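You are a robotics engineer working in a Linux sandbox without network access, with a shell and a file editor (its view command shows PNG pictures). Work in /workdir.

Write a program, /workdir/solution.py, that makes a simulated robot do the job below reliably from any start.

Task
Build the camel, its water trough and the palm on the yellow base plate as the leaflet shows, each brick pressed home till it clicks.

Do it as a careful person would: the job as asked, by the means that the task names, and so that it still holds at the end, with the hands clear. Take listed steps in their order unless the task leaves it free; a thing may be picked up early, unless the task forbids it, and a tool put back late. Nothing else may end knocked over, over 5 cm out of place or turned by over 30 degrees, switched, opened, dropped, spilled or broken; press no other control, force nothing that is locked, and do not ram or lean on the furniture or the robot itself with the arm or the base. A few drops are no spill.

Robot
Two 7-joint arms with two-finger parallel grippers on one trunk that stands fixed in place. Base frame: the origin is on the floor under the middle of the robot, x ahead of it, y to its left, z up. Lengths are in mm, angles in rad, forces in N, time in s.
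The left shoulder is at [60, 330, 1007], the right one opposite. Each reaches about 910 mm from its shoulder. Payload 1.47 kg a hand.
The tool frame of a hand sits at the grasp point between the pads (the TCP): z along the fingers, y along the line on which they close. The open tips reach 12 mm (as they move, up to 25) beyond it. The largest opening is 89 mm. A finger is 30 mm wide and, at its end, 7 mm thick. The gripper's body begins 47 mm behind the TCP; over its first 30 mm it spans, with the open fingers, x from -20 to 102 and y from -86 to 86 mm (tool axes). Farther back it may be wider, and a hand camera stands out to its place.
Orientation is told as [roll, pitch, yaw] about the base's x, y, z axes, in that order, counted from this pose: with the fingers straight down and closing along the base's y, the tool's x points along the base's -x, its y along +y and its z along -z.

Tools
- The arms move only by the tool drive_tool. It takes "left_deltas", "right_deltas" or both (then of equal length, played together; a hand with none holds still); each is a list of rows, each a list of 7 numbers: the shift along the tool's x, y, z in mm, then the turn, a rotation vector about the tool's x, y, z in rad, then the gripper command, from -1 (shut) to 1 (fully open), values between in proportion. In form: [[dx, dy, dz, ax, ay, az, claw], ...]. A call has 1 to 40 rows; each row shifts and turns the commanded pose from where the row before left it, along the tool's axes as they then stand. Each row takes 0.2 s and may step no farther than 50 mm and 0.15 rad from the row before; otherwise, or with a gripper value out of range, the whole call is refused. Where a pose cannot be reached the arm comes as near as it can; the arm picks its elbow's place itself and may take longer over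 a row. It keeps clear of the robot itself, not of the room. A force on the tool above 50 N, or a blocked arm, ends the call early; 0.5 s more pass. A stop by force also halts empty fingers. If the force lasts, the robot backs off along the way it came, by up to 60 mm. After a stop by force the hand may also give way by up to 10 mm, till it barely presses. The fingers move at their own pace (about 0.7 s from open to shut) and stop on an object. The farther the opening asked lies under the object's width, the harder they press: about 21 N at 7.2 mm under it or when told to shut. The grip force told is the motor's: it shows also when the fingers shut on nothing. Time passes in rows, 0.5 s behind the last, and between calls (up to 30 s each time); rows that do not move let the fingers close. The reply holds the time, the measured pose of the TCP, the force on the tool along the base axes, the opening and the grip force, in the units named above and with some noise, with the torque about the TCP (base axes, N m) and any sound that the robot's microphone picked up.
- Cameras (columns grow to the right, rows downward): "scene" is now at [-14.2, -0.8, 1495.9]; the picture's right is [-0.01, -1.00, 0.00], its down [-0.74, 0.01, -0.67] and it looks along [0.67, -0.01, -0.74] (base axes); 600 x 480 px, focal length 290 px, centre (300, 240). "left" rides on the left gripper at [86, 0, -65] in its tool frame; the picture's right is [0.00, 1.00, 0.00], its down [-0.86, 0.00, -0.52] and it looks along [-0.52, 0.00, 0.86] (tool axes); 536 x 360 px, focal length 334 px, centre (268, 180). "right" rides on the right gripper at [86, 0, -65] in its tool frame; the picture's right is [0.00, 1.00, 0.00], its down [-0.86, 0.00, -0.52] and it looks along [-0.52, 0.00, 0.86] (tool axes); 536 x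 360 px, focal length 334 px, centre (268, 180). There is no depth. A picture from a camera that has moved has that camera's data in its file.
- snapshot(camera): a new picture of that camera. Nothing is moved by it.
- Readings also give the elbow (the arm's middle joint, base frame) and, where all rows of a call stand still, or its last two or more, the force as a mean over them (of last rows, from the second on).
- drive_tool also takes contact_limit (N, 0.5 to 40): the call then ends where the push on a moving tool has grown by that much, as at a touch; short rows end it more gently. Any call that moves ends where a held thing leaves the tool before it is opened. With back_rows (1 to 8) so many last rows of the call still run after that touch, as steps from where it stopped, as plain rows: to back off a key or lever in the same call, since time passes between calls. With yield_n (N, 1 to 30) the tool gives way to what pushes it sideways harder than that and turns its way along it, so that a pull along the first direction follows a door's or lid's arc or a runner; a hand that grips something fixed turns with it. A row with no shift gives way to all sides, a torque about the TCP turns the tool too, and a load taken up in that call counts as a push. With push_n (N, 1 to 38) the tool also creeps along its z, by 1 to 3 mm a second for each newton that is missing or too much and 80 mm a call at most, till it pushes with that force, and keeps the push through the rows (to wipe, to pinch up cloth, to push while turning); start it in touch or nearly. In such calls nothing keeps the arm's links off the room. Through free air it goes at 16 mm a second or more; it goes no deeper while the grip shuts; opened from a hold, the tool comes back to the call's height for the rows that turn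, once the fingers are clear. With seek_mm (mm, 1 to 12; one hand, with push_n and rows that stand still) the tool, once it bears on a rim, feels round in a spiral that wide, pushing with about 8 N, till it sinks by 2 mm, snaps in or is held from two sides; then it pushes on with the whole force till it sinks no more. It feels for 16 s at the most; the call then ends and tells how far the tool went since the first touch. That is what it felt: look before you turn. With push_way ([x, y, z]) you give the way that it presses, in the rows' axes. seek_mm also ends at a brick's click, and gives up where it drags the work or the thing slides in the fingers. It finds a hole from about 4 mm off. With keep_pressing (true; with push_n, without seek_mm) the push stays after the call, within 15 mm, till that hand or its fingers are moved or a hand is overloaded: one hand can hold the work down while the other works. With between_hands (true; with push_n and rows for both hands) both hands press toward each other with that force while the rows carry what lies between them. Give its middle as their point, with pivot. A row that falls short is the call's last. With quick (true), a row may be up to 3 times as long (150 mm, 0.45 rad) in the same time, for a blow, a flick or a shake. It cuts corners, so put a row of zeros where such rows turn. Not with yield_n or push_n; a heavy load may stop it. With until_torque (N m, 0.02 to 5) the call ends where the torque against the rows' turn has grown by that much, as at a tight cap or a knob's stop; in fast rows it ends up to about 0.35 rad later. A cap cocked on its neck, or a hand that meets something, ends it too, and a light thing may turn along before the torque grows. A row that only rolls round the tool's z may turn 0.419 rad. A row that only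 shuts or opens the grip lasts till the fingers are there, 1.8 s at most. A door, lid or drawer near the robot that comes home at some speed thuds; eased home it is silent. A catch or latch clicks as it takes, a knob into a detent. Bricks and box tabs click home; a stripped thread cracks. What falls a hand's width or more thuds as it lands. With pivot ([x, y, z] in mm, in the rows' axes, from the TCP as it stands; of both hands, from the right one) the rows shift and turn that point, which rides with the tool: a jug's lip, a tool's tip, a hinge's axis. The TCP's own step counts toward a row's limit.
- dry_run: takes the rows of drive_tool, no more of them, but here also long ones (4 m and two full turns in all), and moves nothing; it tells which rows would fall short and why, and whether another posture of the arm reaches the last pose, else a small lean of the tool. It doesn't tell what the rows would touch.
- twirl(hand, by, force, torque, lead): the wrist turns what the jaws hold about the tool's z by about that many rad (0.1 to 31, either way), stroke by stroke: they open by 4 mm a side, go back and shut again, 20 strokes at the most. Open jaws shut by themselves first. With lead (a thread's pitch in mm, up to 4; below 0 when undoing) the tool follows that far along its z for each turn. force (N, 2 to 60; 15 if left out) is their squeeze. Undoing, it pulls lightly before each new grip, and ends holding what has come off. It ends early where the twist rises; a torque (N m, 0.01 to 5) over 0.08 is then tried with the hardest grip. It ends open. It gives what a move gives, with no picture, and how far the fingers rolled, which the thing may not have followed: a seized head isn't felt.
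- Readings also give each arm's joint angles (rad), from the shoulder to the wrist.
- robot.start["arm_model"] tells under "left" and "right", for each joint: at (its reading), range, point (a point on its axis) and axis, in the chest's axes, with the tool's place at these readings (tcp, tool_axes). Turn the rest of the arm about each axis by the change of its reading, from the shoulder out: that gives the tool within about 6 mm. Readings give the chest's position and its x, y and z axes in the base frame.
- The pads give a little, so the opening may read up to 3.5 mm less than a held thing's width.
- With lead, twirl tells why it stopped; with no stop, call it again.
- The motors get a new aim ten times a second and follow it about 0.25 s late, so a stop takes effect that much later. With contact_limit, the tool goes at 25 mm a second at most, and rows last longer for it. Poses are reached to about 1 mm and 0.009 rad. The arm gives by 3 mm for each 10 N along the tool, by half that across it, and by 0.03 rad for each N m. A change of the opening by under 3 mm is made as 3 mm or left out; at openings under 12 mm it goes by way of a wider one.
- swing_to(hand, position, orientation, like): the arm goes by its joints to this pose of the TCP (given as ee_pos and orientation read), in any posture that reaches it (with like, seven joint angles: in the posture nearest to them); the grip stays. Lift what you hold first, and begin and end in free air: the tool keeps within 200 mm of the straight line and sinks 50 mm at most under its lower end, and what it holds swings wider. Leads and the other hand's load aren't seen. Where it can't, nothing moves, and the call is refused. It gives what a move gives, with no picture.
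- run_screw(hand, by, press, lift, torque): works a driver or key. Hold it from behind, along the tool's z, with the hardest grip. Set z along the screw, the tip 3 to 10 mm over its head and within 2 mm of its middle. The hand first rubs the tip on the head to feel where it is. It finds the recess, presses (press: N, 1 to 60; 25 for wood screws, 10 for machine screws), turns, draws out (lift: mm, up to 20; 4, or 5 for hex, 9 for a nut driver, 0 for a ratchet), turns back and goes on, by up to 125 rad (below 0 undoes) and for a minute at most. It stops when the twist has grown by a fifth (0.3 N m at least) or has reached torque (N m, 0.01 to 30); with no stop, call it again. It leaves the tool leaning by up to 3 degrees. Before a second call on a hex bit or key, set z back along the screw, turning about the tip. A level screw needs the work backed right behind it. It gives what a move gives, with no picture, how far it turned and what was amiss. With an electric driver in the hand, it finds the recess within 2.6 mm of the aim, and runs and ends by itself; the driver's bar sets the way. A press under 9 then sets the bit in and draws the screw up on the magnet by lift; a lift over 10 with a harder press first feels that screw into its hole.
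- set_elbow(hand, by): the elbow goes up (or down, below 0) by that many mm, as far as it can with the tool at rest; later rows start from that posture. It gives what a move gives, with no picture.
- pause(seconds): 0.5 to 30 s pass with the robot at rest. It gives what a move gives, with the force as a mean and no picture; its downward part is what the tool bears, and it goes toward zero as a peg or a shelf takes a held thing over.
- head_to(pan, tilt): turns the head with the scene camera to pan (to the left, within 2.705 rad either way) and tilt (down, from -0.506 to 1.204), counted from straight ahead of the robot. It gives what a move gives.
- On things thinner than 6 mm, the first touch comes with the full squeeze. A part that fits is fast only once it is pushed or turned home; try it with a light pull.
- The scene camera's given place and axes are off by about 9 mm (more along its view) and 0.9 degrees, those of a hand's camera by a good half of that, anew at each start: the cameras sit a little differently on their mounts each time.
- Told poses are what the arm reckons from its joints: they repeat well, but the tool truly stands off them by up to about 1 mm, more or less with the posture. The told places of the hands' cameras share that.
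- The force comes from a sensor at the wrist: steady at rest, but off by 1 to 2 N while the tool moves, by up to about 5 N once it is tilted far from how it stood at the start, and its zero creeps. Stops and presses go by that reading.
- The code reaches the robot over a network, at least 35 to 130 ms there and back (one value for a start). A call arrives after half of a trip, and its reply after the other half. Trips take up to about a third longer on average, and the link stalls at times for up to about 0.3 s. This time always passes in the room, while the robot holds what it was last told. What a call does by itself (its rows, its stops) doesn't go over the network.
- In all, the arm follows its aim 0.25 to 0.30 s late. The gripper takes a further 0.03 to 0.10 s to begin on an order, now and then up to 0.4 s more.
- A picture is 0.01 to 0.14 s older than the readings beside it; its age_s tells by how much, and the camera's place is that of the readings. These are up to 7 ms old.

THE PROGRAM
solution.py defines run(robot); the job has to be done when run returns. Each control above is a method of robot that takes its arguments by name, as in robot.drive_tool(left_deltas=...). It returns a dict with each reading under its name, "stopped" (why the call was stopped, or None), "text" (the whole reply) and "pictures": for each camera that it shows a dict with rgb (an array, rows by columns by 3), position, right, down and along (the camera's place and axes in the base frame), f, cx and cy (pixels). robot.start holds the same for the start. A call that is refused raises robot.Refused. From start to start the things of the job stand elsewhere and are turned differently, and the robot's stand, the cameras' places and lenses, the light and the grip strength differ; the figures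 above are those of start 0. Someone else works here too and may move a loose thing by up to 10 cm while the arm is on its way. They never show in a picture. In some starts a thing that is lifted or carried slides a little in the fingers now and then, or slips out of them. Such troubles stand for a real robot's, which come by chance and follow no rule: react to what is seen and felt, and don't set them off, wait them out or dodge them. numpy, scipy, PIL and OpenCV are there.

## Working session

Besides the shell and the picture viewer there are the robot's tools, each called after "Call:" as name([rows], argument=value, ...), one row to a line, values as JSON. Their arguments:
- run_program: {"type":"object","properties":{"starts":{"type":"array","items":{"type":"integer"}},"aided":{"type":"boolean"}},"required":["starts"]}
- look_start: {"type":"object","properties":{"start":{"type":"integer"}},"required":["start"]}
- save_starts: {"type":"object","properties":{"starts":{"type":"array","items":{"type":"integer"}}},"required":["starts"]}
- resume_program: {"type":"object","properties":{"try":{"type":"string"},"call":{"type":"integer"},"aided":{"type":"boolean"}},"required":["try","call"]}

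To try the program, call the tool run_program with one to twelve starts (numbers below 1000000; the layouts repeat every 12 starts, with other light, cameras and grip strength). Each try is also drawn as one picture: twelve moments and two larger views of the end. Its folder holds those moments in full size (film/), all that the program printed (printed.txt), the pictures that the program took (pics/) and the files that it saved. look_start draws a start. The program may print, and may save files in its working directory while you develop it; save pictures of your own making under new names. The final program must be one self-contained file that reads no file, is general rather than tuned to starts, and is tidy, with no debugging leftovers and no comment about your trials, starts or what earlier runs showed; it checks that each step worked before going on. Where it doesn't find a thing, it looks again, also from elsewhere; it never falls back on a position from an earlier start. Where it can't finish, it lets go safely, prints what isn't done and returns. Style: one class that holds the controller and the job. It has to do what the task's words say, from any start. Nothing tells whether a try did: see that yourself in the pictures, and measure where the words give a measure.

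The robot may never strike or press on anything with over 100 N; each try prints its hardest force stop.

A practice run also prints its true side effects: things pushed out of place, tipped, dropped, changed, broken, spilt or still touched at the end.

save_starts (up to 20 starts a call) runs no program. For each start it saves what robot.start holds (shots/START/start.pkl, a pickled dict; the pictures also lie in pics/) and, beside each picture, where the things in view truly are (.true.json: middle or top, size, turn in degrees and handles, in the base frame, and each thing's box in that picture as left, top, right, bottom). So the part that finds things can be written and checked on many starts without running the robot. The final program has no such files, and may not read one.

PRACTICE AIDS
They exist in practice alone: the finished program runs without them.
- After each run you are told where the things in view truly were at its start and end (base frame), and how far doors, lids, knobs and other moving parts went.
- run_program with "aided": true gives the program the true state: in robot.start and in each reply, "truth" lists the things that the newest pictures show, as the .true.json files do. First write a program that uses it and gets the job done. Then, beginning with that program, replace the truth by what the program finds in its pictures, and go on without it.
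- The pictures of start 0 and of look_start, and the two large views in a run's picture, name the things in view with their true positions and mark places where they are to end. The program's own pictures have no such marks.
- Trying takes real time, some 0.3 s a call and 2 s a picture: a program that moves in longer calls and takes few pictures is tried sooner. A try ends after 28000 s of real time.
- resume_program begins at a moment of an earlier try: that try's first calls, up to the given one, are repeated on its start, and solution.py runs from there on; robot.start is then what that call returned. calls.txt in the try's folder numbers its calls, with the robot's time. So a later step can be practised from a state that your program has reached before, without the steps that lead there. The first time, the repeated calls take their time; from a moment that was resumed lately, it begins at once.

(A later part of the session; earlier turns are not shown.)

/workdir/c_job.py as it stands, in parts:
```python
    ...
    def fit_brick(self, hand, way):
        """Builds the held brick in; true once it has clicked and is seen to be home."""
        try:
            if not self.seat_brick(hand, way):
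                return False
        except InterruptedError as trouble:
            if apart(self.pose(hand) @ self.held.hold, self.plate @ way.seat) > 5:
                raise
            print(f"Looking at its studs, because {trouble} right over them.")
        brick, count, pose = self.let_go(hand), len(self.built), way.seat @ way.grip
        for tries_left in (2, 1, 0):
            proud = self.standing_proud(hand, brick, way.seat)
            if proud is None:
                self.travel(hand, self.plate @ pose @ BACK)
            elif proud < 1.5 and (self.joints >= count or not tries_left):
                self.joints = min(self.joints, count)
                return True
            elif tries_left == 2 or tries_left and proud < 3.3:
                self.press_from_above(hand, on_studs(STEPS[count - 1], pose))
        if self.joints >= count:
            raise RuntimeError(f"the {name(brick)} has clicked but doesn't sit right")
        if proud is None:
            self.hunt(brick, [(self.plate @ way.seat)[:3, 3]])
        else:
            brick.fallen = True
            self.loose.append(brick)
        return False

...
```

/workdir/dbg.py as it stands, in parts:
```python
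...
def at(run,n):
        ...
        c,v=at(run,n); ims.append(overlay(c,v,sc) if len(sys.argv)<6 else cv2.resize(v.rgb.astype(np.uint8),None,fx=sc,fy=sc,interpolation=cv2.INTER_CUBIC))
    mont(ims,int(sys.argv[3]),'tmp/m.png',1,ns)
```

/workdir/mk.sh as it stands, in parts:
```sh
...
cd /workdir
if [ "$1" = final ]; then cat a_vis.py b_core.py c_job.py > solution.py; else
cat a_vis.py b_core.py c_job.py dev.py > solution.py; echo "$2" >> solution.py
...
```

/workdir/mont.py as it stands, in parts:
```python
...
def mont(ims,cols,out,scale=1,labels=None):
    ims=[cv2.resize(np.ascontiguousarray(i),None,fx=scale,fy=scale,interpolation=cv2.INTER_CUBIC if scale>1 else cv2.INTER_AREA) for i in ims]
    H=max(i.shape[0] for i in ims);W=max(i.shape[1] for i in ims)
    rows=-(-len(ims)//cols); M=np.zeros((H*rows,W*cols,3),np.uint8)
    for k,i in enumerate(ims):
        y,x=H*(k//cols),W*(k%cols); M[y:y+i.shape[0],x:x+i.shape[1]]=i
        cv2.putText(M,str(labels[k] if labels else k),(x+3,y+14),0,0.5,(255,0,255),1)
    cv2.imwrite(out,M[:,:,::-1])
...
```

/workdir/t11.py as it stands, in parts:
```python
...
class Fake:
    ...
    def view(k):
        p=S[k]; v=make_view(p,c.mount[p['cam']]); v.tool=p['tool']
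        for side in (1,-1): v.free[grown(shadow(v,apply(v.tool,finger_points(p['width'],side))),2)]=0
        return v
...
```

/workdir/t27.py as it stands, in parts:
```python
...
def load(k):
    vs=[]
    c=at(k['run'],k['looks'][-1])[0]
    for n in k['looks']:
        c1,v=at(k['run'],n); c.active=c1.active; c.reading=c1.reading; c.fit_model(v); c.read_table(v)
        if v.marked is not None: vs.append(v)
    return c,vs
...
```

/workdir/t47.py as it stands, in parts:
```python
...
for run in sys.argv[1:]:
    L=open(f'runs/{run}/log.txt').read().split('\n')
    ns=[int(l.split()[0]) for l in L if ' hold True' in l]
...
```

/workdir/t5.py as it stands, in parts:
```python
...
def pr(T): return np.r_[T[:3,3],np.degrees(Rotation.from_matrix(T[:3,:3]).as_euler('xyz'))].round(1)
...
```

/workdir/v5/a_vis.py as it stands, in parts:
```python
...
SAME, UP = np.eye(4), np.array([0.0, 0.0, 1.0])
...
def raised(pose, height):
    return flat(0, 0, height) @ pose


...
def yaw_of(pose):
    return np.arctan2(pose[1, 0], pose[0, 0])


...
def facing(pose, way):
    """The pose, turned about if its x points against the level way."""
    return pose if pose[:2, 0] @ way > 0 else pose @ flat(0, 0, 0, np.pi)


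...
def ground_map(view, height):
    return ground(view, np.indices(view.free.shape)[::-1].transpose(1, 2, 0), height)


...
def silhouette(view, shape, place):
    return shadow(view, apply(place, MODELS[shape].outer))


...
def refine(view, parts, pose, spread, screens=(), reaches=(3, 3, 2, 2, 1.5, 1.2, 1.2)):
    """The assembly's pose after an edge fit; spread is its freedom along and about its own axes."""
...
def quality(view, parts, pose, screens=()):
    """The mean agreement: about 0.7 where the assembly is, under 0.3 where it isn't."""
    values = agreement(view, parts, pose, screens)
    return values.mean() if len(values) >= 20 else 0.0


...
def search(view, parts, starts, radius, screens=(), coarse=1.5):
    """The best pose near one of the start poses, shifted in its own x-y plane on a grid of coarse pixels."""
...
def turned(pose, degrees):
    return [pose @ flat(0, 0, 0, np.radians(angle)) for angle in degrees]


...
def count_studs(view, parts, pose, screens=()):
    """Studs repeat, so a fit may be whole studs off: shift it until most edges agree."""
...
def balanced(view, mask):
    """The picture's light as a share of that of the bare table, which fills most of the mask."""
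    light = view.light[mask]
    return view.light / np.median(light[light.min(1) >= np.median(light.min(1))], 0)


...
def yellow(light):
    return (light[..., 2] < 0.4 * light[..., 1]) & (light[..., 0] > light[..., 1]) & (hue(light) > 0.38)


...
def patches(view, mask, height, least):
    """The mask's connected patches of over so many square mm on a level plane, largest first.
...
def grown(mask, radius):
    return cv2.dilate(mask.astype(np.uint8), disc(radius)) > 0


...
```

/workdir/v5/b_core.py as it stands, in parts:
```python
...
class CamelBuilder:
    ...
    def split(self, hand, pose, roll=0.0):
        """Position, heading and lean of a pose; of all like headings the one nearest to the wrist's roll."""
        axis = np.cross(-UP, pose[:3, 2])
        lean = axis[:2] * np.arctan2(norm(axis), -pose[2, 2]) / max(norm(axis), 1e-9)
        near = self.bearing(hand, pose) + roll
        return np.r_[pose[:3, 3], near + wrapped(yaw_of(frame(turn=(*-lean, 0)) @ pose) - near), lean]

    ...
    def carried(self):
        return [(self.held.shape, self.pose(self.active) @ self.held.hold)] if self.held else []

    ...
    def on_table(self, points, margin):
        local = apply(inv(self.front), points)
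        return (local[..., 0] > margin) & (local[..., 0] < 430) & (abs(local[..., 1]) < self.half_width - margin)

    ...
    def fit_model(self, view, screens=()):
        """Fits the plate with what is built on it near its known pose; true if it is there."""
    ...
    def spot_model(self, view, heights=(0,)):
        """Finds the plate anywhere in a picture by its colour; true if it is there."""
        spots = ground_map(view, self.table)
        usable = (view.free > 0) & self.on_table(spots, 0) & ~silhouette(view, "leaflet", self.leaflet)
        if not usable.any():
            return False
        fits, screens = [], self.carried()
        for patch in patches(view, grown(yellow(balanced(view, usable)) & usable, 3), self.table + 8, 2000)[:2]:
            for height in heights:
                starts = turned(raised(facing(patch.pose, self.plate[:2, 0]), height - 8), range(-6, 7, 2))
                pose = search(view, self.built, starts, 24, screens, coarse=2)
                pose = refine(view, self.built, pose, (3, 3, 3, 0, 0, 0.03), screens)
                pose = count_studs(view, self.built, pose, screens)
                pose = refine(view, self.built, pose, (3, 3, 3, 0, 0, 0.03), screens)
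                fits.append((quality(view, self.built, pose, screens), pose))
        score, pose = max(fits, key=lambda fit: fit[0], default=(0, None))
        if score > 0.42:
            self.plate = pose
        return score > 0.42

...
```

```bash
cd /workdir && sed -n 1,479p a_vis.py
```

```text
"""Builds the brick camel, its water trough and the palm on the yellow base plate.

Everything is found by fitting edge models of the parts to camera pictures. Lengths are in mm,
poses are 4x4 matrices in the base frame unless said otherwise.
"""
from collections import Counter
from contextlib import suppress
from copy import copy
from functools import cache
from itertools import islice, product
from types import SimpleNamespace

import cv2
import numpy as np
from numpy.linalg import inv, norm
from scipy.optimize import least_squares
from scipy.spatial import ConvexHull
from scipy.spatial.transform import Rotation

PITCH, HEIGHT, PLATE_HEIGHT, LIP = 16.0, 19.2, 6.4, 7.2
STUD_HEIGHT, STUD_RADIUS, HOLE_RADIUS, PLAY = 4.2, 4.7, 2.9, 0.2
WALL, TUBE_RADII = 3.0, (4.6, 6.6)
EDGE, HOLE, RIM, FOOT = range(4)
SAME, UP = np.eye(4), np.array([0.0, 0.0, 1.0])


# ---------------------------------------------------------------- geometry

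def frame(position=(0, 0, 0), turn=(0, 0, 0)):
    """A pose from a position and a rotation vector."""
    pose = np.eye(4)
    pose[:3, :3] = Rotation.from_rotvec(np.array(turn, float)).as_matrix()
    pose[:3, 3] = position
    return pose


def flat(x, y, z, yaw=0.0):
    c, s = np.cos(yaw), np.sin(yaw)
    return np.array([[c, -s, 0, x], [s, c, 0, y], [0, 0, 1, z], [0, 0, 0, 1.0]])


def raised(pose, height):
    return flat(0, 0, height) @ pose


def apply(pose, points):
    return np.asarray(points) @ pose[:3, :3].T + pose[:3, 3]


def turn_of(pose):
    return Rotation.from_matrix(pose[:3, :3]).as_rotvec()


def yaw_of(pose):
    return np.arctan2(pose[1, 0], pose[0, 0])


def wrapped(angle):
    return (angle + np.pi) % (2 * np.pi) - np.pi


def facing(pose, way):
    """The pose, turned about if its x points against the level way."""
    return pose if pose[:2, 0] @ way > 0 else pose @ flat(0, 0, 0, np.pi)


def apart(one, other):
    """The level distance between two poses."""
    return norm(one[:2, 3] - other[:2, 3])


def prism(outline, half_width, studs=(), tubes=(), marks=()):
    """The model of an x-z outline drawn out along y, with studs, tubes underneath and marks (start, end, face)."""
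    outline, studs = np.array(outline, float), np.reshape(studs, (-1, 3))
    sides = np.roll(outline, -1, 0) - outline
    normals = np.c_[sides[:, 1], np.zeros(len(sides)), -sides[:, 0]] / norm(sides, axis=1, keepdims=True)
    rings = [np.insert(outline, 1, y, axis=1) for y in (-half_width, half_width)]
    flanks = np.array([[0, -1.0, 0], [0, 1.0, 0]])
    lines = [(np.array(start), np.array(end), normals[face], normals[face]) for start, end, face in marks]
    for i in range(len(outline)):
        lines.append((rings[0][i], rings[1][i], normals[i - 1], normals[i]))
        lines += [(ring[i], ring[(i + 1) % len(ring)], normals[i], flank) for ring, flank in zip(rings, flanks)]
    rows = []
    for start, end, one, other in lines:
        length = norm(end - start)
        along = (end - start) / length
        rows += [np.r_[start + along * s, along, one, other, EDGE]
                 for s in np.linspace(1.2, length - 1.2, max(2, int(length / 2)))]
    for angle in np.arange(12) * np.pi / 6:
        out = np.array([np.cos(angle), np.sin(angle), 0])
        along = np.cross(UP, out)
        for stud in studs:
            rows += [np.r_[stud + out * HOLE_RADIUS + UP * STUD_HEIGHT, along, UP, UP, HOLE],
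                     np.r_[stud + out * STUD_RADIUS + UP * (STUD_HEIGHT - 0.3), along, UP, UP, RIM],
                     np.r_[stud + out * STUD_RADIUS, along, out, out, FOOT]]
        rows += [np.r_[tube + out * radius, along, -UP, -UP, EDGE] for tube, radius in product(tubes, TUBE_RADII)]
    rows = np.array(rows)
    planes = np.vstack([np.c_[normals, (normals * rings[0]).sum(1)], np.c_[flanks, [half_width] * 2]])
    outer = np.vstack(rings + [rows[rows[:, 12] == RIM, :3] + 0.3 * UP])
    outer = outer[ConvexHull(outer).vertices]
    bounds = np.c_[planes[:, :3], (outer @ planes[:, :3].T).max(0)]
    return SimpleNamespace(corners=np.vstack(rings), outer=outer, planes=planes, bounds=bounds, studs=studs,
                           half=np.array([outline[:, 0].max(), half_width]), points=rows[:, :3],
                           tangents=rows[:, 3:6], one=rows[:, 6:9], other=rows[:, 9:12], kinds=rows[:, 12])


def brick_model(along, across, height=HEIGHT, sloped=False):
    """A brick with its origin in the middle of its underside; a slope falls towards +x."""
    a, b = along * PITCH / 2 - PLAY, across * PITCH / 2 - PLAY
    outline = [(-a, 0), (a, 0), (a, height), (-a, height)]
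    if sloped:
        outline[2:3] = [(a, LIP), (PITCH - a - PLAY, height)]
    studs = [((i + 0.5 - along / 2) * PITCH, (j + 0.5 - across / 2) * PITCH, height)
             for i in range(1 if sloped else along) for j in range(across)]
    tubes = [((i - along / 2) * PITCH, 0, 0) for i in range(1, along)]
    hollow = [(x * (a - WALL), y * (b - WALL), 0) for x, y in ((1, 1), (-1, 1), (-1, -1), (1, -1))]
    return prism(outline, b, studs, tubes, [(hollow[i - 1], hollow[i], 0) for i in range(4)])


def leaflet_model():
    """The leaflet's tent with the panel lines on its front; the origin is mid-front on the table."""
    up = np.array([np.sin(np.pi / 6), 0, np.cos(np.pi / 6)])
    lines = [(202, s, -202, s) for s in (11, 98, 184, 271)] + [(y, 11, y, 271) for y in (202, 101, -202)]
    lines += [(0, 98, 0, 271), (-101, 98, -101, 271), (-50, 11, -50, 98)]
    marks = [(up * s + (0, y, 0), up * t + (0, v, 0), 2) for y, s, v, t in lines]
    return prism([(0, 0), (606 * up[0], 0), 303 * up[::2]], 210, marks=marks)


MODELS = {"plate": brick_model(14, 4, PLATE_HEIGHT), "2x2": brick_model(2, 2), "2x4": brick_model(4, 2),
          "2x8": brick_model(8, 2), "2x2 sloped": brick_model(2, 2, sloped=True),
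          "2x3 sloped": brick_model(3, 2, sloped=True), "leaflet": leaflet_model()}


def behind_hull(points, eye, planes):
    """Which points a convex body (rows: outward normal, distance) hides from the eye."""
    start = points @ planes[:, :3].T - planes[:, 3] + 0.05
    rate = (eye - points) @ planes[:, :3].T
    with np.errstate(divide="ignore", invalid="ignore"):
        crossing = -start / rate
    enter = np.where(rate < 0, crossing, 0).max(1)
    leave = np.where(rate >= 0, crossing, 1).min(1)
    return leave > np.maximum(enter, 0)


def behind_part(points, eye, shape, margin):
    """Which points (in the part's frame) its body or studs hide from the eye."""
    model = MODELS[shape]
    hidden = behind_hull(points, eye, model.planes + [0, 0, 0, margin])
    if not len(model.studs):
        return hidden
    ray = eye - points
    levels = model.studs[0, 2] + np.array([0, STUD_HEIGHT - 0.5])
    with np.errstate(divide="ignore", invalid="ignore"):
        span = np.sort(np.clip((levels - points[:, 2:]) / ray[:, 2:], 0, 1))
    offset = model.studs[None, :, :2] - points[:, None, :2]
    nearest = (offset * ray[:, None, :2]).sum(2) / ((ray[:, :2] ** 2).sum(1, keepdims=True) + 1e-9)
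    nearest = np.clip(nearest, span[:, :1], span[:, 1:])
    gap = norm(offset - nearest[..., None] * ray[:, None, :2], axis=2).min(1)
    return hidden | ((gap < STUD_RADIUS - 0.1 + margin) & (span[:, 1] > span[:, 0]))


# ---------------------------------------------------------------- pictures

def make_view(picture, mount=SAME):
    """A picture with its camera pose, its field of edge directions and a mask of usable pixels."""
    axes = np.stack([picture["right"], picture["down"], picture["along"]], 1)
    camera = frame(picture["position"], Rotation.from_matrix(axes).as_rotvec()) @ mount
    rgb = picture["rgb"].astype(np.float32)
    smooth = cv2.GaussianBlur(np.sqrt(rgb + 8) * 16, (0, 0), 0.7)
    gx, gy = (cv2.Sobel(smooth, -1, i, 1 - i, scale=1 / 8) for i in (1, 0))
    xx, yy, xy = (cv2.GaussianBlur(t.mean(2), (0, 0), 0.6) for t in (gx * gx, gy * gy, gx * gy))
    unclipped = (xx + yy)[rgb.min(2) <= max(249, np.percentile(rgb.min(2), 10))]
    floor = np.clip(3 * np.sqrt(np.percentile(unclipped, 40)), 1.5, 4.5)
    free = np.zeros(rgb.shape[:2], np.uint8)
    free[3:-3, 3:-3] = 1
    return SimpleNamespace(rgb=rgb, light=cv2.GaussianBlur((rgb / 255) ** 2, (0, 0), 0.7), floor=floor,
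                           field=np.dstack([xx - yy, 2 * xy]) / (xx + yy + floor ** 2)[..., None], free=free,
                           camera=camera, f=picture["f"], centre=np.array([picture["cx"], picture["cy"]]) - 0.5)


def project(view, points, camera=None):
    local = apply(inv(view.camera if camera is None else camera), points)
    return local[..., :2] / np.maximum(local[..., 2:], 1e-3) * view.f + view.centre


def ground(view, pixels, height):
    """Where the rays through the pixels meet a level plane."""
    rays = np.insert((np.asarray(pixels) - view.centre) / view.f, 2, 1, axis=-1) @ view.camera[:3, :3].T
    return view.camera[:3, 3] + rays * (height - view.camera[2, 3]) / np.minimum(rays[..., 2:], -1e-3)


def ground_map(view, height):
    return ground(view, np.indices(view.free.shape)[::-1].transpose(1, 2, 0), height)


def sample(image, pixels):
    pixels = np.asarray(pixels, np.float32)
    if not pixels.size:
        return np.zeros(pixels.shape[:-1] + image.shape[2:])
    grid = pixels.reshape(-1, pixels.shape[-2], 2)
    values = cv2.remap(image, grid, None, cv2.INTER_LINEAR, borderMode=cv2.BORDER_REPLICATE)
    return values.reshape(pixels.shape[:-1] + image.shape[2:])


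def disc(radius):
    size = 2 * int(round(radius)) + 1
    return cv2.getStructuringElement(cv2.MORPH_ELLIPSE, (size, size))


def shadow(view, points):
    """The pixels that the hull of the points covers."""
    local = apply(inv(view.camera), points)
    front, back = local[local[:, 2] > 5], local[local[:, 2] <= 5]
    mask = np.zeros(view.free.shape, np.uint8)
    if len(front):
        cuts = [p + (q - p) * (p[2] - 5) / (p[2] - q[2]) for p, q in product(front, back)]
        pixels = project(view, np.vstack([front, *cuts]), SAME)
        cv2.fillConvexPoly(mask, cv2.convexHull(np.round(pixels).astype(np.int32)), 1)
    return mask > 0


def silhouette(view, shape, place):
    return shadow(view, apply(place, MODELS[shape].outer))


def visible_edges(view, parts, pose, screens=(), kinds=(EDGE, HOLE, RIM, FOOT)):
    """The edge samples of an assembly (a list of shape, place) that the view can show, in its frame."""
    eye = inv(pose) @ view.camera
    found = []
    for shape, place in parts:
        model = MODELS[shape]
        ray = apply(inv(place), eye[:3, 3]) - model.points
        ray /= norm(ray, axis=1, keepdims=True)
        exposed = np.maximum((ray * model.one).sum(1), (ray * model.other).sum(1))
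        keep = (exposed > np.where(model.kinds == FOOT, 0.2, 0.05)) & np.isin(model.kinds, kinds)
        found.append(np.c_[apply(place, model.points), model.tangents @ place[:3, :3].T, model.kinds][keep])
    found = np.vstack(found)
    found = found[sample(view.free, project(view, found[:, :3], eye)) > 0]
    blockers = [(*part, 0.0) for part in parts] + [(shape, inv(pose) @ place, 1.0) for shape, place in screens]
    for shape, place, margin in blockers:
        back = inv(place)
        found = found[~behind_part(apply(back, found[:, :3]), apply(back, eye[:3, 3]), shape, margin)]
    return SimpleNamespace(points=found[:, :3], tangents=found[:, 3:6], kinds=found[:, 6])


def edge_pixels(view, edges, eye):
    """The pixels of edge samples and their normals (outward for stud rings)."""
    pixels = project(view, edges.points, eye)
    along = project(view, edges.points + 0.1 * edges.tangents, eye) - pixels
    along /= norm(along, axis=1, keepdims=True) + 1e-9
    return pixels, np.c_[-along[:, 1], along[:, 0]]


def doubled(normals):
    """Directions at twice their angle, as the field of edges holds them: opposite ones are then alike."""
    return np.c_[normals[:, 0] ** 2 - normals[:, 1] ** 2, 2 * normals[:, 0] * normals[:, 1]]


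def nearest_edges(view, pixels, normals, kinds, reach):
    """For each sample the offset of the best picture edge along its normal, and its weight."""
    steps = np.arange(-2 * reach - 1.5, 2 * reach + 1.6, 0.5)
    profile = sample(view.light, pixels[:, None] + steps[None, :, None] * normals[:, None])
    change = (profile[:, 2:] - profile[:, :-2]) * 64 / (profile.mean((1, 2), keepdims=True) + 0.004) ** 0.75
    strength = np.where(kinds[:, None] == HOLE, np.maximum(change.mean(2), 0), np.sqrt((change ** 2).mean(2)))
    before, here, after = strength[:, :-2], strength[:, 1:-1], strength[:, 2:]
    steps = steps[2:-2]
    merit = np.sqrt(here) * np.exp(-0.5 * (steps / reach) ** 2) * ((here > before) & (here >= after))
    pick = np.arange(len(pixels)), merit.argmax(1)
    bend = np.minimum(before[pick] - 2 * here[pick] + after[pick], -1e-6)
    offsets = steps[pick[1]] + 0.25 * np.clip((before[pick] - after[pick]) / bend, -1, 1)
    return offsets, here[pick] ** 2 / (here[pick] ** 2 + (2 * view.floor) ** 2) * (merit[pick] > 0)


def refine(view, parts, pose, spread, screens=(), reaches=(3, 3, 2, 2, 1.5, 1.2, 1.2)):
    """The assembly's pose after an edge fit; spread is its freedom along and about its own axes."""
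    edges = visible_edges(view, parts, pose, screens, (EDGE, HOLE))
    if len(edges.points) < 10:
        return pose
    freedoms = np.diag(np.array(spread, float))[np.array(spread) > 0]
    values, unit = np.zeros(len(freedoms)), np.eye(len(freedoms))

    def moved(by):
        return pose @ frame(*np.split(by @ freedoms, 2))

    for reach in reaches:
        pixels, normals = edge_pixels(view, edges, inv(moved(values)) @ view.camera)
        offsets, weights = nearest_edges(view, pixels, normals, edges.kinds, reach)
        nudged = [project(view, apply(moved(values + 1e-3 * way), edges.points)) for way in unit]
        slopes = np.stack([((other - pixels) * normals).sum(1) * 1e3 for other in nudged], 1)
        step = np.zeros(len(values))
        for _ in range(5):
            trust = weights / (1 + ((offsets - slopes @ step) / (0.4 * reach)) ** 2)
            step = np.linalg.solve(slopes.T @ (slopes * trust[:, None]) + unit, slopes.T @ (trust * offsets) - values)
        values = values + step
    return moved(values)


def agreement(view, parts, pose, screens=(), kinds=(EDGE, HOLE, RIM, FOOT)):
    """How well the picture agrees with each visible edge sample: 1 is a clear edge of the same direction."""
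    pixels, normals = edge_pixels(view, visible_edges(view, parts, pose, screens, kinds), inv(pose) @ view.camera)
    return (sample(view.field, pixels) * doubled(normals)).sum(-1)


def quality(view, parts, pose, screens=()):
    """The mean agreement: about 0.7 where the assembly is, under 0.3 where it isn't."""
    values = agreement(view, parts, pose, screens)
    return values.mean() if len(values) >= 20 else 0.0


def lacks_studs(view, shape, place, screens):
    """Whether the picture is near enough to show that what fits as a brick has no studs on top: it has toppled."""
    holes, walls = (agreement(view, [(shape, SAME)], place, screens, kinds) for kinds in ((HOLE,), (RIM, FOOT)))
    return (norm(view.camera[:3, 3] - place[:3, 3]) < 325 and min(len(holes), len(walls)) > 8
            and holes.mean() + walls.mean() < 0.62)


def search(view, parts, starts, radius, screens=(), coarse=1.5):
    """The best pose near one of the start poses, shifted in its own x-y plane on a grid of coarse pixels."""
    step = max(coarse * norm(view.camera[:3, 3] - starts[0][:3, 3]) / view.f, radius / 60)
    field = cv2.GaussianBlur(view.field, (0, 0), 0.6 * coarse)
    line = np.arange(-int(radius / step), int(radius / step) + 1) * step
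    shifts = np.c_[np.repeat(line, len(line)), np.tile(line, len(line)), np.zeros(len(line) ** 2)]
    best, top = starts[0], -1.0
    for start in starts:
        edges = visible_edges(view, parts, start, screens)
        if len(edges.points) < 20:
            continue
        some = np.random.default_rng(0).permutation(len(edges.points))[:max(160, 40 * int(len(edges.points) ** 0.3))]
        edges = SimpleNamespace(points=edges.points[some], tangents=edges.tangents[some])
        eye = inv(start) @ view.camera
        lens = np.array([[view.f, 0, view.centre[0]], [0, view.f, view.centre[1]], [0, 0, 1]])
        points, moves = np.float32(lens @ apply(inv(eye), edges.points).T), np.float32(lens @ (shifts @ eye[:3, :3]).T)
        u, v, depth = moves[:, :, None] + points[:, None]
        seen = cv2.remap(field, u / depth, v / depth, cv2.INTER_LINEAR).reshape(len(shifts), -1)
        scores = seen @ np.float32(doubled(edge_pixels(view, edges, eye)[1])).ravel() / len(some)
        if scores.max() > top:
            best, top = start @ frame(shifts[scores.argmax()]), scores.max()
    return best


def turned(pose, degrees):
    return [pose @ flat(0, 0, 0, np.radians(angle)) for angle in degrees]


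def symmetries(shape):
    """The turns that leave a part as it is."""
    return turned(SAME, (0,) if "sloped" in shape else (0, 90, 180, 270) if shape == "2x2" else (0, 180))


def under_studs(shape, place):
    """The pose under the middle of a brick's studs: a slope that is fitted the wrong way round has these right."""
    return place @ flat(*MODELS[shape].studs[:, :2].mean(0), 0)


def locate(view, parts, starts, radius, screens=(), coarse=1.5):
    """Search and refine the pose of an assembly that rests on the table; gives the pose and its quality."""
    pose = search(view, parts, starts, radius, screens, coarse)
    pose = refine(view, parts, pose, (3, 3, 0, 0, 0, 0.08), screens)
    return pose, quality(view, parts, pose, screens)


def stud_steps(pose):
    return [pose @ flat(x * PITCH, y * PITCH, 0) for x, y in ((0, 0), (1, 0), (-1, 0), (0, 1), (0, -1))]


def count_studs(view, parts, pose, screens=()):
    """Studs repeat, so a fit may be whole studs off: shift it until most edges agree."""
    for _ in range(4):
        poses = stud_steps(pose)
        best = np.argmax([(agreement(view, parts, other, screens) - 0.3).sum() for other in poses])
        pose = poses[best]
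        if best == 0:
            break
    return pose


def best_alike(view, shape, place):
    """Of the poses that have studs where this one has, the one with most edges in the picture."""
    middle = under_studs(shape, SAME)
    poses = stud_steps(place) + [place @ middle @ flat(0, 0, 0, np.pi) @ inv(middle)] * ("sloped" in shape)
    return max(poses, key=lambda pose: (agreement(view, [(shape, SAME)], pose) - 0.3).sum())


def lying_pose(views, shape, middle, table, screens):
    """The pose of a brick that lies in any way about there, and its quality; the first view leads the search."""
    def agreements(pose):
        return np.concatenate([agreement(view, [(shape, SAME)], pose, screens) for view in views])

    def merit(pose):
        return (agreements(pose) - 0.3).sum()

    def polished(pose, lying):
        for view in views * 2:
            pose = refine(view, [(shape, lying)], pose, (1, 1, 1, 0.05, 0.05, 0.05), screens, (3, 2, 1.5))
        return pose @ lying

    ray, half, fits = middle - views[0].camera[:3, 3], MODELS[shape].half[0], []
    for tilt in np.radians((0, 180, 90, 126, 54, 162, 18, 108, 72, 144, 36)):
        spins = max(4 * round(5 * np.sin(tilt)), 1) if tilt != np.pi / 2 else 8
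        for spin in np.radians(np.arange(0, 360 / len(symmetries(shape)), 360 / spins)):
            lying = frame(turn=(0, tilt, 0)) @ flat(0, 0, -HEIGHT / 2, spin)
            resting = table - apply(lying, MODELS[shape].outer)[:, 2].min()
            start = flat(*middle[:2], resting if middle[2] < resting + 20 + half / 3 else middle[2])
            pose = search(views[0], [(shape, lying)], turned(start, np.arange(0, 360, min(10, 320 / half))),
                          half / 3 + 7, screens, 3)
            poses = [frame(ray / norm(ray) * depth) @ pose for depth in np.arange(-15, 11, 2.5)]
            fits.append(polished(max(poses, key=lambda pose: merit(pose @ lying)), lying))
        best = max(fits, key=merit)
        flips = [frame((0, 0, HEIGHT * (axis[2] == 0) * axis.any()), np.pi * axis) for axis in np.eye(4)[:, :3]]
        for others in (flips, [flat(studs * PITCH, 0, 0) for studs in range(-2, 3)]):
            best = max((polished(best @ other, SAME) for other in others), key=merit)
        if merit(best) > 100 and agreements(best).mean() > 0.66:
            break
    return best, agreements(best).mean() if merit(best) > 10 else 0.0


def balanced(view, mask):
    """The picture's light as a share of that of the bare table, which fills most of the mask."""
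    light = view.light[mask]
    return view.light / np.median(light[light.min(1) >= np.median(light.min(1))], 0)


def coloured(light):
    return (light.min(-1) < 0.58 * light.max(-1)) | (light.max(-1) < 0.1)


def hue(light):
    """For warm colours: 0 is red, 0.2 orange or brown, 0.5 yellow. Shade and glare don't change it."""
    return (light[..., 1] - light[..., 2]) / np.maximum(light[..., 0] - light[..., 2], 1e-3)


def yellow(light):
    return (light[..., 2] < 0.4 * light[..., 1]) & (light[..., 0] > light[..., 1]) & (hue(light) > 0.38)


def purity_of(light):
    """How far each pixel is from grey; glare lowers it."""
    return np.ptp(light, axis=-1) / (light.max(-1) + 0.02)


def colours_of(light):
    """The name of each pixel's colour."""
    purity, shade, strongest = purity_of(light), hue(light), light.argmax(-1)
    tests = {"white": purity < np.where((shade > 0.42) & (shade < 1), 0.38, 0.22),
             "green": strongest == 1, "blue": strongest == 2, "yellow": shade > 0.42,
             "red": (shade < 0.08) & (purity > 0.5), "orange": purity + 1.5 * np.ptp(light, axis=-1) > 1.16}
    return np.select(list(tests.values()), list(tests), "brown")


def patches(view, mask, height, least):
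    """The mask's connected patches of over so many square mm on a level plane, largest first.

    Each has its pixels, its area and a pose in its middle with x along its length.
    """
    count, labels = cv2.connectedComponents(mask.astype(np.uint8))
    found = []
    for label in range(1, count):
        pixels = np.argwhere(labels == label)[:, ::-1]
        if len(pixels) > 20:
            spots = ground(view, pixels, height)
            areas = norm(np.cross(ground(view, pixels + (1, 0), height) - spots,
                                  ground(view, pixels + (0, 1), height) - spots), axis=1)
            middle, size, angle = cv2.minAreaRect(spots[:, :2].astype(np.float32))
            pose = flat(*middle, height, np.radians(angle + 90 * (size[1] > size[0])))
            found.append(SimpleNamespace(mask=labels == label, area=areas.sum(), pose=pose, length=max(size)))
    return sorted((patch for patch in found if patch.area > least), key=lambda patch: -patch.area)


def grown(mask, radius):
    return cv2.dilate(mask.astype(np.uint8), disc(radius)) > 0


def shrunk(mask, radius):
    return ~grown(~mask, radius)


def inwardness(mask):
    """How many pixels deep each pixel lies in the mask."""
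    return cv2.distanceTransform(mask.astype(np.uint8), cv2.DIST_L2, 5)
```

```bash
cd /workdir && cat > t51.py <<'E'
from dbg import *
c,v=at('029_start80',859)
spots=ground_map(v,c.table)
usable=(v.free>0)&c.on_table(spots,0)&~silhouette(v,'leaflet',c.leaflet)
m=grown(yellow(balanced(v,usable))&usable,3)
for p in patches(v,m,c.table+8,300): print(p.area,pr(p.pose),p.length)
print(c.fit_model(v),pr(c.plate),quality(v,c.built,c.plate))
im=v.rgb.astype(np.uint8); im2=im.copy(); im2[m]=(255,0,255)
mont([cv2.resize(i,None,fx=1.5,fy=1.5) for i in (im,im2)],2,'tmp/m.png',1,['raw','yellow'])
E
python t51.py
```

```text
4010.7311908167053 [580.5  64.2 748.4   0.    0.   88.8] 161.54452514648438
2916.4635799787275 [591.5 -45.1 748.4   0.    0.   90.1] 78.00245666503906
362.3928462208131 [667.4 -58.5 748.4   0.    0.  178.2] 36.269561767578125
True [594.9  30.8 740.   -0.   -0.  -91.1] 0.6094125462257136
```

View /workdir/tmp/m.png

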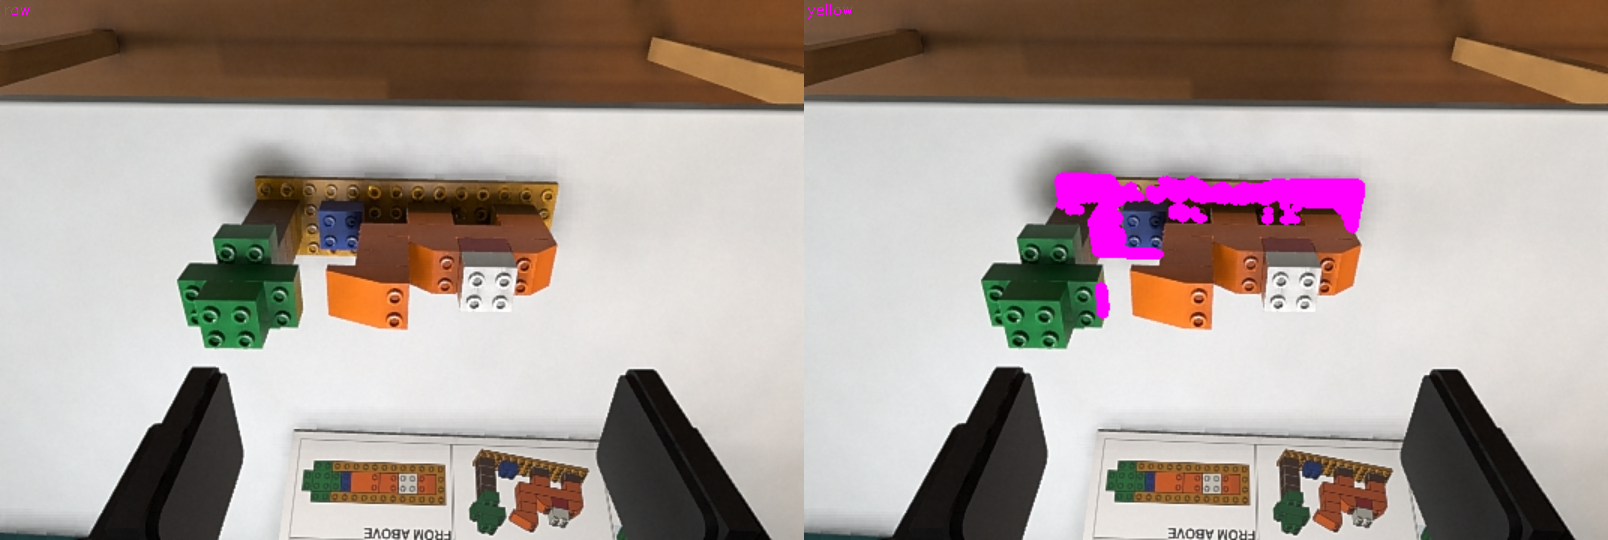

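```bash
cd /workdir && cat > t52.py <<'E'
from dbg import *
import re,multiprocessing as mp
def spot(self,view,heights,R):
    spots = ground_map(view, self.table)
    usable = (view.free > 0) & self.on_table(spots, 0) & ~silhouette(view, "leaflet", self.leaflet)
    fits, screens = [], self.carried()
    for patch in patches(view, grown(yellow(balanced(view, usable)) & usable, 3), self.table + 8, 2000)[:2]:
        for height in heights:
            starts = turned(raised(facing(patch.pose, self.plate[:2, 0]), height - 8), range(-6, 7, 2))
            pose = search(view, self.built, starts, R, screens, coarse=2)
            pose = refine(view, self.built, pose, (3, 3, 3, 0, 0, 0.03), screens)
            pose = count_studs(view, self.built, pose, screens)
            pose = refine(view, self.built, pose, (3, 3, 3, 0, 0, 0.03), screens)
            fits.append((quality(view, self.built, pose, screens), pose))
    return max(fits, key=lambda fit: fit[0], default=(0, SAME))
def job(a):
    run,n,h=a
    try: c,v=at(run,n)
    except Exception as e: return None
    t=time.time(); s0,p0=spot(c,v,h,24); t1=time.time(); s1,p1=spot(c,v,h,56)
    return run,n,len(c.built),s0,s1,norm(p0[:3,3]-p1[:3,3]),t1-t,time.time()-t1
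jobs=[]
for d in sorted(glob.glob('runs/02[2579]_start*')):
    for l in open(d+'/log.txt'):
        if '> spot_model' in l: jobs.append((d[5:],int(l.split()[0]),(0,-12,12) if '(0 -12' in l else (0,)))
print(len(jobs))
with mp.Pool(6) as p: R=[r for r in p.map(job,jobs) if r]
for r in R:
    if r[5]>1.5 or r[3]<0.45 or r[4]<0.45: print(r[0],r[1],r[2],'%.2f %.2f d %.1f'%r[3:6])
print(len(R),np.mean([r[6] for r in R]),np.mean([r[7] for r in R]))
E
nproc; OMP_NUM_THREADS=1 OPENBLAS_NUM_THREADS=1 timeout 550 python t52.py
```

```text
2
267
022_start24 116 1 0.44 0.44 d 0.0
022_start29 265 6 0.35 0.65 d 64.0
025_start48 722 21 0.24 0.62 d 7.5
025_start54 28 1 0.27 0.22 d 62.0
025_start55 253 2 0.31 0.31 d 0.0
025_start55 256 2 0.37 0.37 d 0.0
025_start55 259 2 0.32 0.32 d 0.0
025_start55 265 2 0.32 0.32 d 0.0
025_start55 268 2 0.37 0.37 d 0.0
025_start55 271 2 0.35 0.35 d 0.0
025_start55 316 2 0.31 0.31 d 0.0
025_start55 319 2 0.37 0.37 d 0.0
025_start55 322 2 0.36 0.36 d 0.0
025_start55 337 2 0.31 0.31 d 0.0
025_start55 340 2 0.37 0.37 d 0.0
025_start55 343 2 0.34 0.34 d 0.0
025_start55 349 2 0.31 0.31 d 0.0
025_start55 352 2 0.37 0.37 d 0.0
025_start55 355 2 0.35 0.35 d 0.0
025_start55 504 2 0.26 0.31 d 29.4
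025_start56 557 9 0.28 0.63 d 7.1
025_start56 736 9 0.23 0.60 d 64.0
025_start56 783 9 0.22 0.60 d 63.9
029_start80 859 21 0.20 0.61 d 64.0
267 5.030908398860403 5.8503192703375655
```

```bash
cd /workdir && python - <<'E'
s=open('b_core.py').read()
old="pose = search(view, self.built, starts, 24, screens, coarse=2)"
assert old in s
s=s.replace(old,"pose = search(view, self.built, starts, 56, screens, coarse=2)")
old='''"""Finds the plate anywhere in a picture by its colour; true if it is there."""'''
assert old in s
s=s.replace(old,'''"""Finds the plate anywhere in a picture by its colour, of which glare may hide half; true if it is there."""''')
open('b_core.py','w').write(s)
s=open('c_job.py').read()
old='because {trouble} right over them.'
assert old in s
open('c_job.py','w').write(s.replace(old,'because {trouble} just above them.'))
E
awk 'length>120' a_vis.py b_core.py c_job.py
./mk.sh dev "DROP=0; STOP=1
_pg=Dev.plate_grips; _n=[0]
def _f(s):
    _n[0]+=1
    return [] if _n[0]==1 else _pg(s)
Dev.plate_grips=_f"
```

```text
1941 solution.py
```

Call:
run_program(starts=[49,62,65])

```text
start 49: the program ran to its end; ended at 244 s after 133 calls; force stops 0; side effects: none; picture: runs/030_start49/film.png
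truly, at the start (base frame, mm): yellow base plate middle [729.0, 21.0, 745.0], turned -96.0 degrees; brown two-by-two brick middle [617.0, -134.0, 752.0], turned 58.0 degrees; brown two-by-two brick middle [782.0, -197.0, 752.0], turned -60.0 degrees; blue two-by-two brick middle [599.0, -214.0, 752.0], turned -72.0 degrees; orange two-by-two brick middle [727.0, 248.0, 752.0], turned -92.0 degrees; orange two-by-two brick middle [804.0, -287.0, 752.0], turned 79.0 degrees; orange two-by-eight brick middle [639.0, 312.0, 752.0], turned -93.0 degrees; orange two-by-two sloped brick middle [700.0, -156.0, 752.0], turned -95.0 degrees; red two-by-two brick middle [545.0, 345.0, 752.0], turned 99.0 degrees; orange two-by-two sloped brick middle [573.0, 232.0, 752.0], turned 103.0 degrees; orange two-by-two brick middle [643.0, -277.0, 752.0], turned -96.0 degrees; white two-by-two brick middle [639.0, -346.0, 752.0], turned -58.0 degrees; orange two-by-two brick middle [639.0, 463.0, 752.0], turned -71.0 degrees; orange two-by-three sloped brick middle [666.0, -460.0, 752.0], turned -77.0 degrees; brown two-by-two brick middle [777.0, 302.0, 752.0], turned 89.0 degrees; brown two-by-two brick middle [545.0, -361.0, 752.0], turned -89.0 degrees
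truly, at the end (base frame, mm): yellow base plate middle [591.0, 28.0, 745.0], turned -91.0 degrees; brown two-by-two brick middle [617.0, -134.0, 752.0], turned 58.0 degrees; brown two-by-two brick middle [782.0, -197.0, 752.0], turned -60.0 degrees; blue two-by-two brick middle [599.0, -214.0, 752.0], turned -72.0 degrees; orange two-by-two brick middle [727.0, 248.0, 752.0], turned -92.0 degrees; orange two-by-two brick middle [804.0, -287.0, 752.0], turned 79.0 degrees; orange two-by-eight brick middle [639.0, 312.0, 752.0], turned -93.0 degrees; orange two-by-two sloped brick middle [700.0, -156.0, 752.0], turned -95.0 degrees; red two-by-two brick middle [545.0, 345.0, 752.0], turned 99.0 degrees; orange two-by-two sloped brick middle [573.0, 232.0, 752.0], turned 103.0 degrees; orange two-by-two brick middle [643.0, -277.0, 752.0], turned -96.0 degrees; white two-by-two brick middle [639.0, -346.0, 752.0], turned -58.0 degrees; orange two-by-two brick middle [639.0, 463.0, 752.0], turned -71.0 degrees; orange two-by-three sloped brick middle [666.0, -460.0, 752.0], turned -77.0 degrees; brown two-by-two brick middle [777.0, 302.0, 752.0], turned 89.0 degrees; brown two-by-two brick middle [545.0, -361.0, 752.0], turned -89.0 degrees
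Not finished, because dev stop. Bricks not built in: brown 2x2 brick, blue 2x2 brick, orange 2x2 brick, orange 2x2 brick, orange 2x8 brick, orange 2x2 sloped brick, red 2x2 brick, orange 2x2 sloped brick, white 2x2 brick, orange 2x2 brick, orange 2x2 brick, orange 2x3 sloped brick, brown 2x2 brick, brown 2x2 brick, brown 2x2 brick, brown 2x2 brick, green 2x4 brick, green 2x4 brick, green 2x2 brick.
built 1 calls 133 clock 243.5 cpu 35

start 62: the program ran to its end; ended at 254 s after 134 calls; force stops 0; side effects: none; picture: runs/030_start62/film.png
truly, at the start (base frame, mm): yellow base plate middle [717.0, -10.0, 745.0], turned -122.0 degrees; brown two-by-two brick middle [651.0, -199.0, 752.0], turned 73.0 degrees; brown two-by-two brick middle [716.0, -377.0, 752.0], turned -67.0 degrees; blue two-by-two brick middle [570.0, -95.0, 752.0], turned -126.0 degrees; orange two-by-two brick middle [718.0, 232.0, 752.0], turned -76.0 degrees; orange two-by-two brick middle [736.0, -288.0, 752.0], turned 82.0 degrees; orange two-by-eight brick middle [773.0, 227.0, 752.0], turned -88.0 degrees; orange two-by-two sloped brick middle [732.0, -217.0, 752.0], turned -73.0 degrees; red two-by-two brick middle [590.0, 353.0, 752.0], turned 94.0 degrees; orange two-by-two sloped brick middle [658.0, 229.0, 752.0], turned 95.0 degrees; orange two-by-two brick middle [551.0, -208.0, 752.0], turned -70.0 degrees; white two-by-two brick middle [667.0, -307.0, 752.0], turned -90.0 degrees; orange two-by-two brick middle [643.0, 360.0, 752.0], turned -105.0 degrees; orange two-by-three sloped brick middle [572.0, -452.0, 752.0], turned -104.0 degrees; brown two-by-two brick middle [666.0, 289.0, 752.0], turned 86.0 degrees; brown two-by-two brick middle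 [588.0, -365.0, 752.0], turned -104.0 degrees
truly, at the end (base frame, mm): yellow base plate middle [597.0, 15.0, 745.0], turned -90.0 degrees; brown two-by-two brick middle [598.0, 95.0, 758.0], turned 90.0 degrees; brown two-by-two brick middle [716.0, -377.0, 752.0], turned -67.0 degrees; blue two-by-two brick middle [647.0, -401.0, 752.0], turned -126.0 degrees; orange two-by-two brick middle [718.0, 232.0, 752.0], turned -76.0 degrees; orange two-by-two brick middle [736.0, -288.0, 752.0], turned 82.0 degrees; orange two-by-eight brick middle [773.0, 227.0, 752.0], turned -88.0 degrees; orange two-by-two sloped brick middle [732.0, -217.0, 752.0], turned -73.0 degrees; red two-by-two brick middle [590.0, 353.0, 752.0], turned 94.0 degrees; orange two-by-two sloped brick middle [658.0, 229.0, 752.0], turned 95.0 degrees; orange two-by-two brick middle [551.0, -208.0, 752.0], turned -70.0 degrees; white two-by-two brick middle [667.0, -307.0, 752.0], turned -90.0 degrees; orange two-by-two brick middle [643.0, 360.0, 752.0], turned -105.0 degrees; orange two-by-three sloped brick middle [572.0, -452.0, 752.0], turned -104.0 degrees; brown two-by-two brick middle [666.0, 289.0, 752.0], turned 86.0 degrees; brown two-by-two brick middle [588.0, -365.0, 752.0], turned -104.0 degrees
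Not finished, because dev stop. Bricks not built in: brown 2x2 brick, blue 2x2 brick, orange 2x2 brick, orange 2x2 brick, orange 2x8 brick, orange 2x2 sloped brick, red 2x2 brick, orange 2x2 sloped brick, white 2x2 brick, orange 2x2 brick, orange 2x2 brick, orange 2x3 sloped brick, brown 2x2 brick, brown 2x2 brick, brown 2x2 brick, brown 2x2 brick, green 2x4 brick, green 2x4 brick, green 2x2 brick.
built 1 calls 134 clock 254.2 cpu 41

start 65: the program ran to its end; ended at 254 s after 137 calls; force stops 0; side effects: none; picture: runs/030_start65/film.png
truly, at the start (base frame, mm): yellow base plate middle [684.0, 22.0, 745.0], turned -55.0 degrees; brown two-by-two brick middle [717.0, -146.0, 752.0], turned 80.0 degrees; brown two-by-two brick middle [641.0, -211.0, 752.0], turned -69.0 degrees; blue two-by-two brick middle [577.0, -125.0, 752.0], turned -93.0 degrees; orange two-by-two brick middle [719.0, 259.0, 752.0], turned -79.0 degrees; orange two-by-two brick middle [742.0, -272.0, 752.0], turned 97.0 degrees; orange two-by-eight brick middle [653.0, 233.0, 752.0], turned -96.0 degrees; orange two-by-two sloped brick middle [697.0, -216.0, 752.0], turned -83.0 degrees; red two-by-two brick middle [601.0, 340.0, 752.0], turned 83.0 degrees; orange two-by-two sloped brick middle [596.0, 271.0, 752.0], turned 77.0 degrees; orange two-by-two brick middle [651.0, -279.0, 752.0], turned -101.0 degrees; white two-by-two brick middle [702.0, -436.0, 752.0], turned -107.0 degrees; orange two-by-two brick middle [647.0, 444.0, 752.0], turned -101.0 degrees; orange two-by-three sloped brick middle [584.0, -399.0, 752.0], turned -69.0 degrees; brown two-by-two brick middle [783.0, 222.0, 752.0], turned 71.0 degrees; brown two-by-two brick middle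 [641.0, -334.0, 752.0], turned -71.0 degrees
truly, at the end (base frame, mm): yellow base plate middle [607.0, 30.0, 745.0], turned -89.0 degrees; brown two-by-two brick middle [606.0, 110.0, 758.0], turned 91.0 degrees; brown two-by-two brick middle [641.0, -211.0, 752.0], turned -69.0 degrees; blue two-by-two brick middle [577.0, -125.0, 752.0], turned -93.0 degrees; orange two-by-two brick middle [719.0, 259.0, 752.0], turned -79.0 degrees; orange two-by-two brick middle [742.0, -272.0, 752.0], turned 97.0 degrees; orange two-by-eight brick middle [653.0, 233.0, 752.0], turned -96.0 degrees; orange two-by-two sloped brick middle [697.0, -216.0, 752.0], turned -83.0 degrees; red two-by-two brick middle [601.0, 340.0, 752.0], turned 83.0 degrees; orange two-by-two sloped brick middle [596.0, 271.0, 752.0], turned 77.0 degrees; orange two-by-two brick middle [651.0, -279.0, 752.0], turned -101.0 degrees; white two-by-two brick middle [702.0, -436.0, 752.0], turned -107.0 degrees; orange two-by-two brick middle [647.0, 444.0, 752.0], turned -101.0 degrees; orange two-by-three sloped brick middle [584.0, -399.0, 752.0], turned -69.0 degrees; brown two-by-two brick middle [783.0, 222.0, 752.0], turned 71.0 degrees; brown two-by-two brick middle [641.0, -334.0, 752.0], turned -71.0 degrees
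Not finished, because dev stop. Bricks not built in: brown 2x2 brick, blue 2x2 brick, orange 2x2 brick, orange 2x2 brick, orange 2x8 brick, orange 2x2 sloped brick, red 2x2 brick, orange 2x2 sloped brick, white 2x2 brick, orange 2x2 brick, orange 2x2 brick, orange 2x3 sloped brick, brown 2x2 brick, brown 2x2 brick, brown 2x2 brick, brown 2x2 brick, green 2x4 brick, green 2x4 brick, green 2x2 brick.
built 1 calls 137 clock 253.8 cpu 35
```

```bash
cd /workdir && for s in 49 62 65; do grep -A22 '> drag' runs/030_start$s/log.txt | cut -c1-190 | grep -v LOOK; echo; done; python - <<'E'
exec(open('a_vis.py').read()+open('b_core.py').read()+open('c_job.py').read())
import pickle
for s in (49,62,65):
    st=pickle.load(open(f'runs/030_start{s}/dev.pkl','rb'))[1]
    print(s,[(k,v['plate'][:2,3].round().tolist(),round(np.degrees(yaw_of(v['plate'])))) for k,v in st.items()])
E
```

```text
  83  166.8  > drag plate [729.32 22.37 740.46 0.0 0.0 -95.89]
  85  174.7   . l 19 [735.4, 18.3, 779.2] F [0.3, -0.1, 0.4] M [-0.01, 0.02, 0.03] w 9.2 g 0.0  stopped in row 18 (left hand): the force on the tool changed by as much as was asked; the  
  87  179.4  < drag [674.81  47.44 740.46]
  87  179.4  > find_model left
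  90  185.5   > spot_model <view>
  90  185.5   < spot_model True
  90  185.5  < find_model <view>
  90  185.5 == ADVANCE step 1 brown 2x2 brick cpu 28
  90  185.5 > choose_site
  90  185.5 < choose_site [590.72 28.85 740.46 0.0 0.0 -90.91]
  90  185.5 > bring_plate
  93  192.8  model True [674.38 47.46 740.82 -0.05 0.01 -97.37] q 0.79
 101  206.3  model True [590.86 28.45 740.57 -0.03 0.01 -90.49] q 0.79
 101  206.3 == ADVANCE step 1 brown 2x2 brick cpu 32
 101  206.3 > pick left <brown 2x2 [706.24 322.9 740.46 0.0 0.0 74.46]> [0.0 0.0 33.0 180.0 0.0 180.0] [0.0 -0.0 33.0 180.0 0.0 180.0]
 109  218.9 < pick True
 109  218.9 > line_up left way(left <brown 2x2 [706.53 323.16 740.46 0.0 0.0 74.79]> grip[0.0 0.0 33.0 180.0 0.0 180.0] cost 1)
 112  222.0  hold True [ 0.07  0.34 32.83] change [0.21 0.38 0.19 0.07 0.26 -0.05] q 0.64

  84  171.6  > drag plate [718.27 -9.96 740.16 0.0 0.0 -122.3]
  86  180.9   . r 19 [726.0, -7.0, 778.4] F [-0.7, 0.2, 0.6] M [-0.01, -0.11, -0.01] w 9.2 g 0.0  stopped in row 17 (right hand): the force on the tool changed by as much as was asked; the 
  88  185.5  < drag [664.31 -36.18 740.16]
  88  185.5  > find_model right
  91  191.5   > spot_model <view>
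  91  191.5   < spot_model True
  91  191.5  < find_model <view>
  91  191.5 == ADVANCE step 1 brown 2x2 brick cpu 33
  91  191.5 > choose_site
  91  191.5 < choose_site [597.05 15.21 740.16 0.0 0.0 -89.92]
  91  191.5 > bring_plate
  95  204.6  model True [663.65 -35.38 740.27 -0.05 0.03 -121.87] q 0.84
 103  216.9  model True [598.33 15.22 740.3 -0.03 -0.01 -89.94] q 0.82
 103  216.9 == ADVANCE step 1 brown 2x2 brick cpu 35
 103  216.9 > pick right <brown 2x2 [651.23 -197.75 740.16 0.0 0.0 72.11]> [0.0 0.0 33.0 180.0 0.0 180.0] [0.0 -0.0 33.0 180.0 0.0 180.0]
 106  220.8  table 20 new [] gone [] 3.1s
 111  230.1 < pick True
 111  230.1 > line_up right way(right <brown 2x2 [652.07 -197.81 740.16 0.0 0.0 72.61]> grip[0.0 0.0 33.0 180.0 0.0 180.0] cost 1)

  68  143.1  > drag plate [683.25 22.86 740.06 0.0 0.0 -55.11]
  70  153.8   . l 19 [692.4, 18.9, 778.3] F [-0.1, 0.0, 0.8] M [0.03, -0.02, 0.01] w 8.8 g 0.1  stopped in row 19 (left hand): the force on the tool changed by as much as was asked; the  
  72  158.6  < drag [638.13  62.41 740.06]
  72  158.6  > find_model left
  75  164.9   > spot_model <view>
  75  164.9   < spot_model True
  75  164.9  < find_model <view>
  75  164.9 == ADVANCE step 1 brown 2x2 brick cpu 27
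  75  164.9 > choose_site
  75  164.9 < choose_site [607.57 30.78 740.06 0.0 0.0 -89.47]
  75  164.9 > bring_plate
  77  171.8  SWING left [-0.449, 0.18, 0.133, 1.749, -0.028, 1.215, -1.881] 153.9, -382.0, 1285.0] chest position: [0.0, -0.0, 1006.9] chest axes: [[1.0, 0.0, 0.0], [0.0, 1.0, 0.0], [0.0, 0.
  80  177.3  model True [636.34 62.24 740.32 -0.02 -0.0 -55.38] q 0.83
  88  188.6  model True [605.98 30.76 740.12 -0.06 0.01 -89.52] q 0.83
  88  188.6 == ADVANCE step 1 brown 2x2 brick cpu 29
  88  188.6 > pick right <brown 2x2 [717.1 -144.96 740.06 0.0 0.0 79.91]> [0.0 0.0 33.0 180.0 0.0 180.0] [0.0 -0.0 33.0 180.0 0.0 180.0]
  96  200.9 < pick True
  96  200.9 > line_up right way(right <brown 2x2 [715.5 -145.16 740.06 0.0 0.0 79.65]> grip[0.0 0.0 33.0 180.0 0.0 180.0] cost 0)

49 [(68, [729.0, 22.0], -96), (83, [729.0, 22.0], -96), (90, [674.0, 48.0], -97), (101, [591.0, 28.0], -90)]
62 [(68, [718.0, -10.0], -122), (84, [718.0, -10.0], -122), (91, [664.0, -35.0], -122), (103, [598.0, 15.0], -90)]
65 [(68, [683.0, 23.0], -55), (75, [637.0, 62.0], -55), (88, [606.0, 31.0], -90), (99, [606.0, 31.0], -90), (106, [606.0, 31.0], -90)]
```

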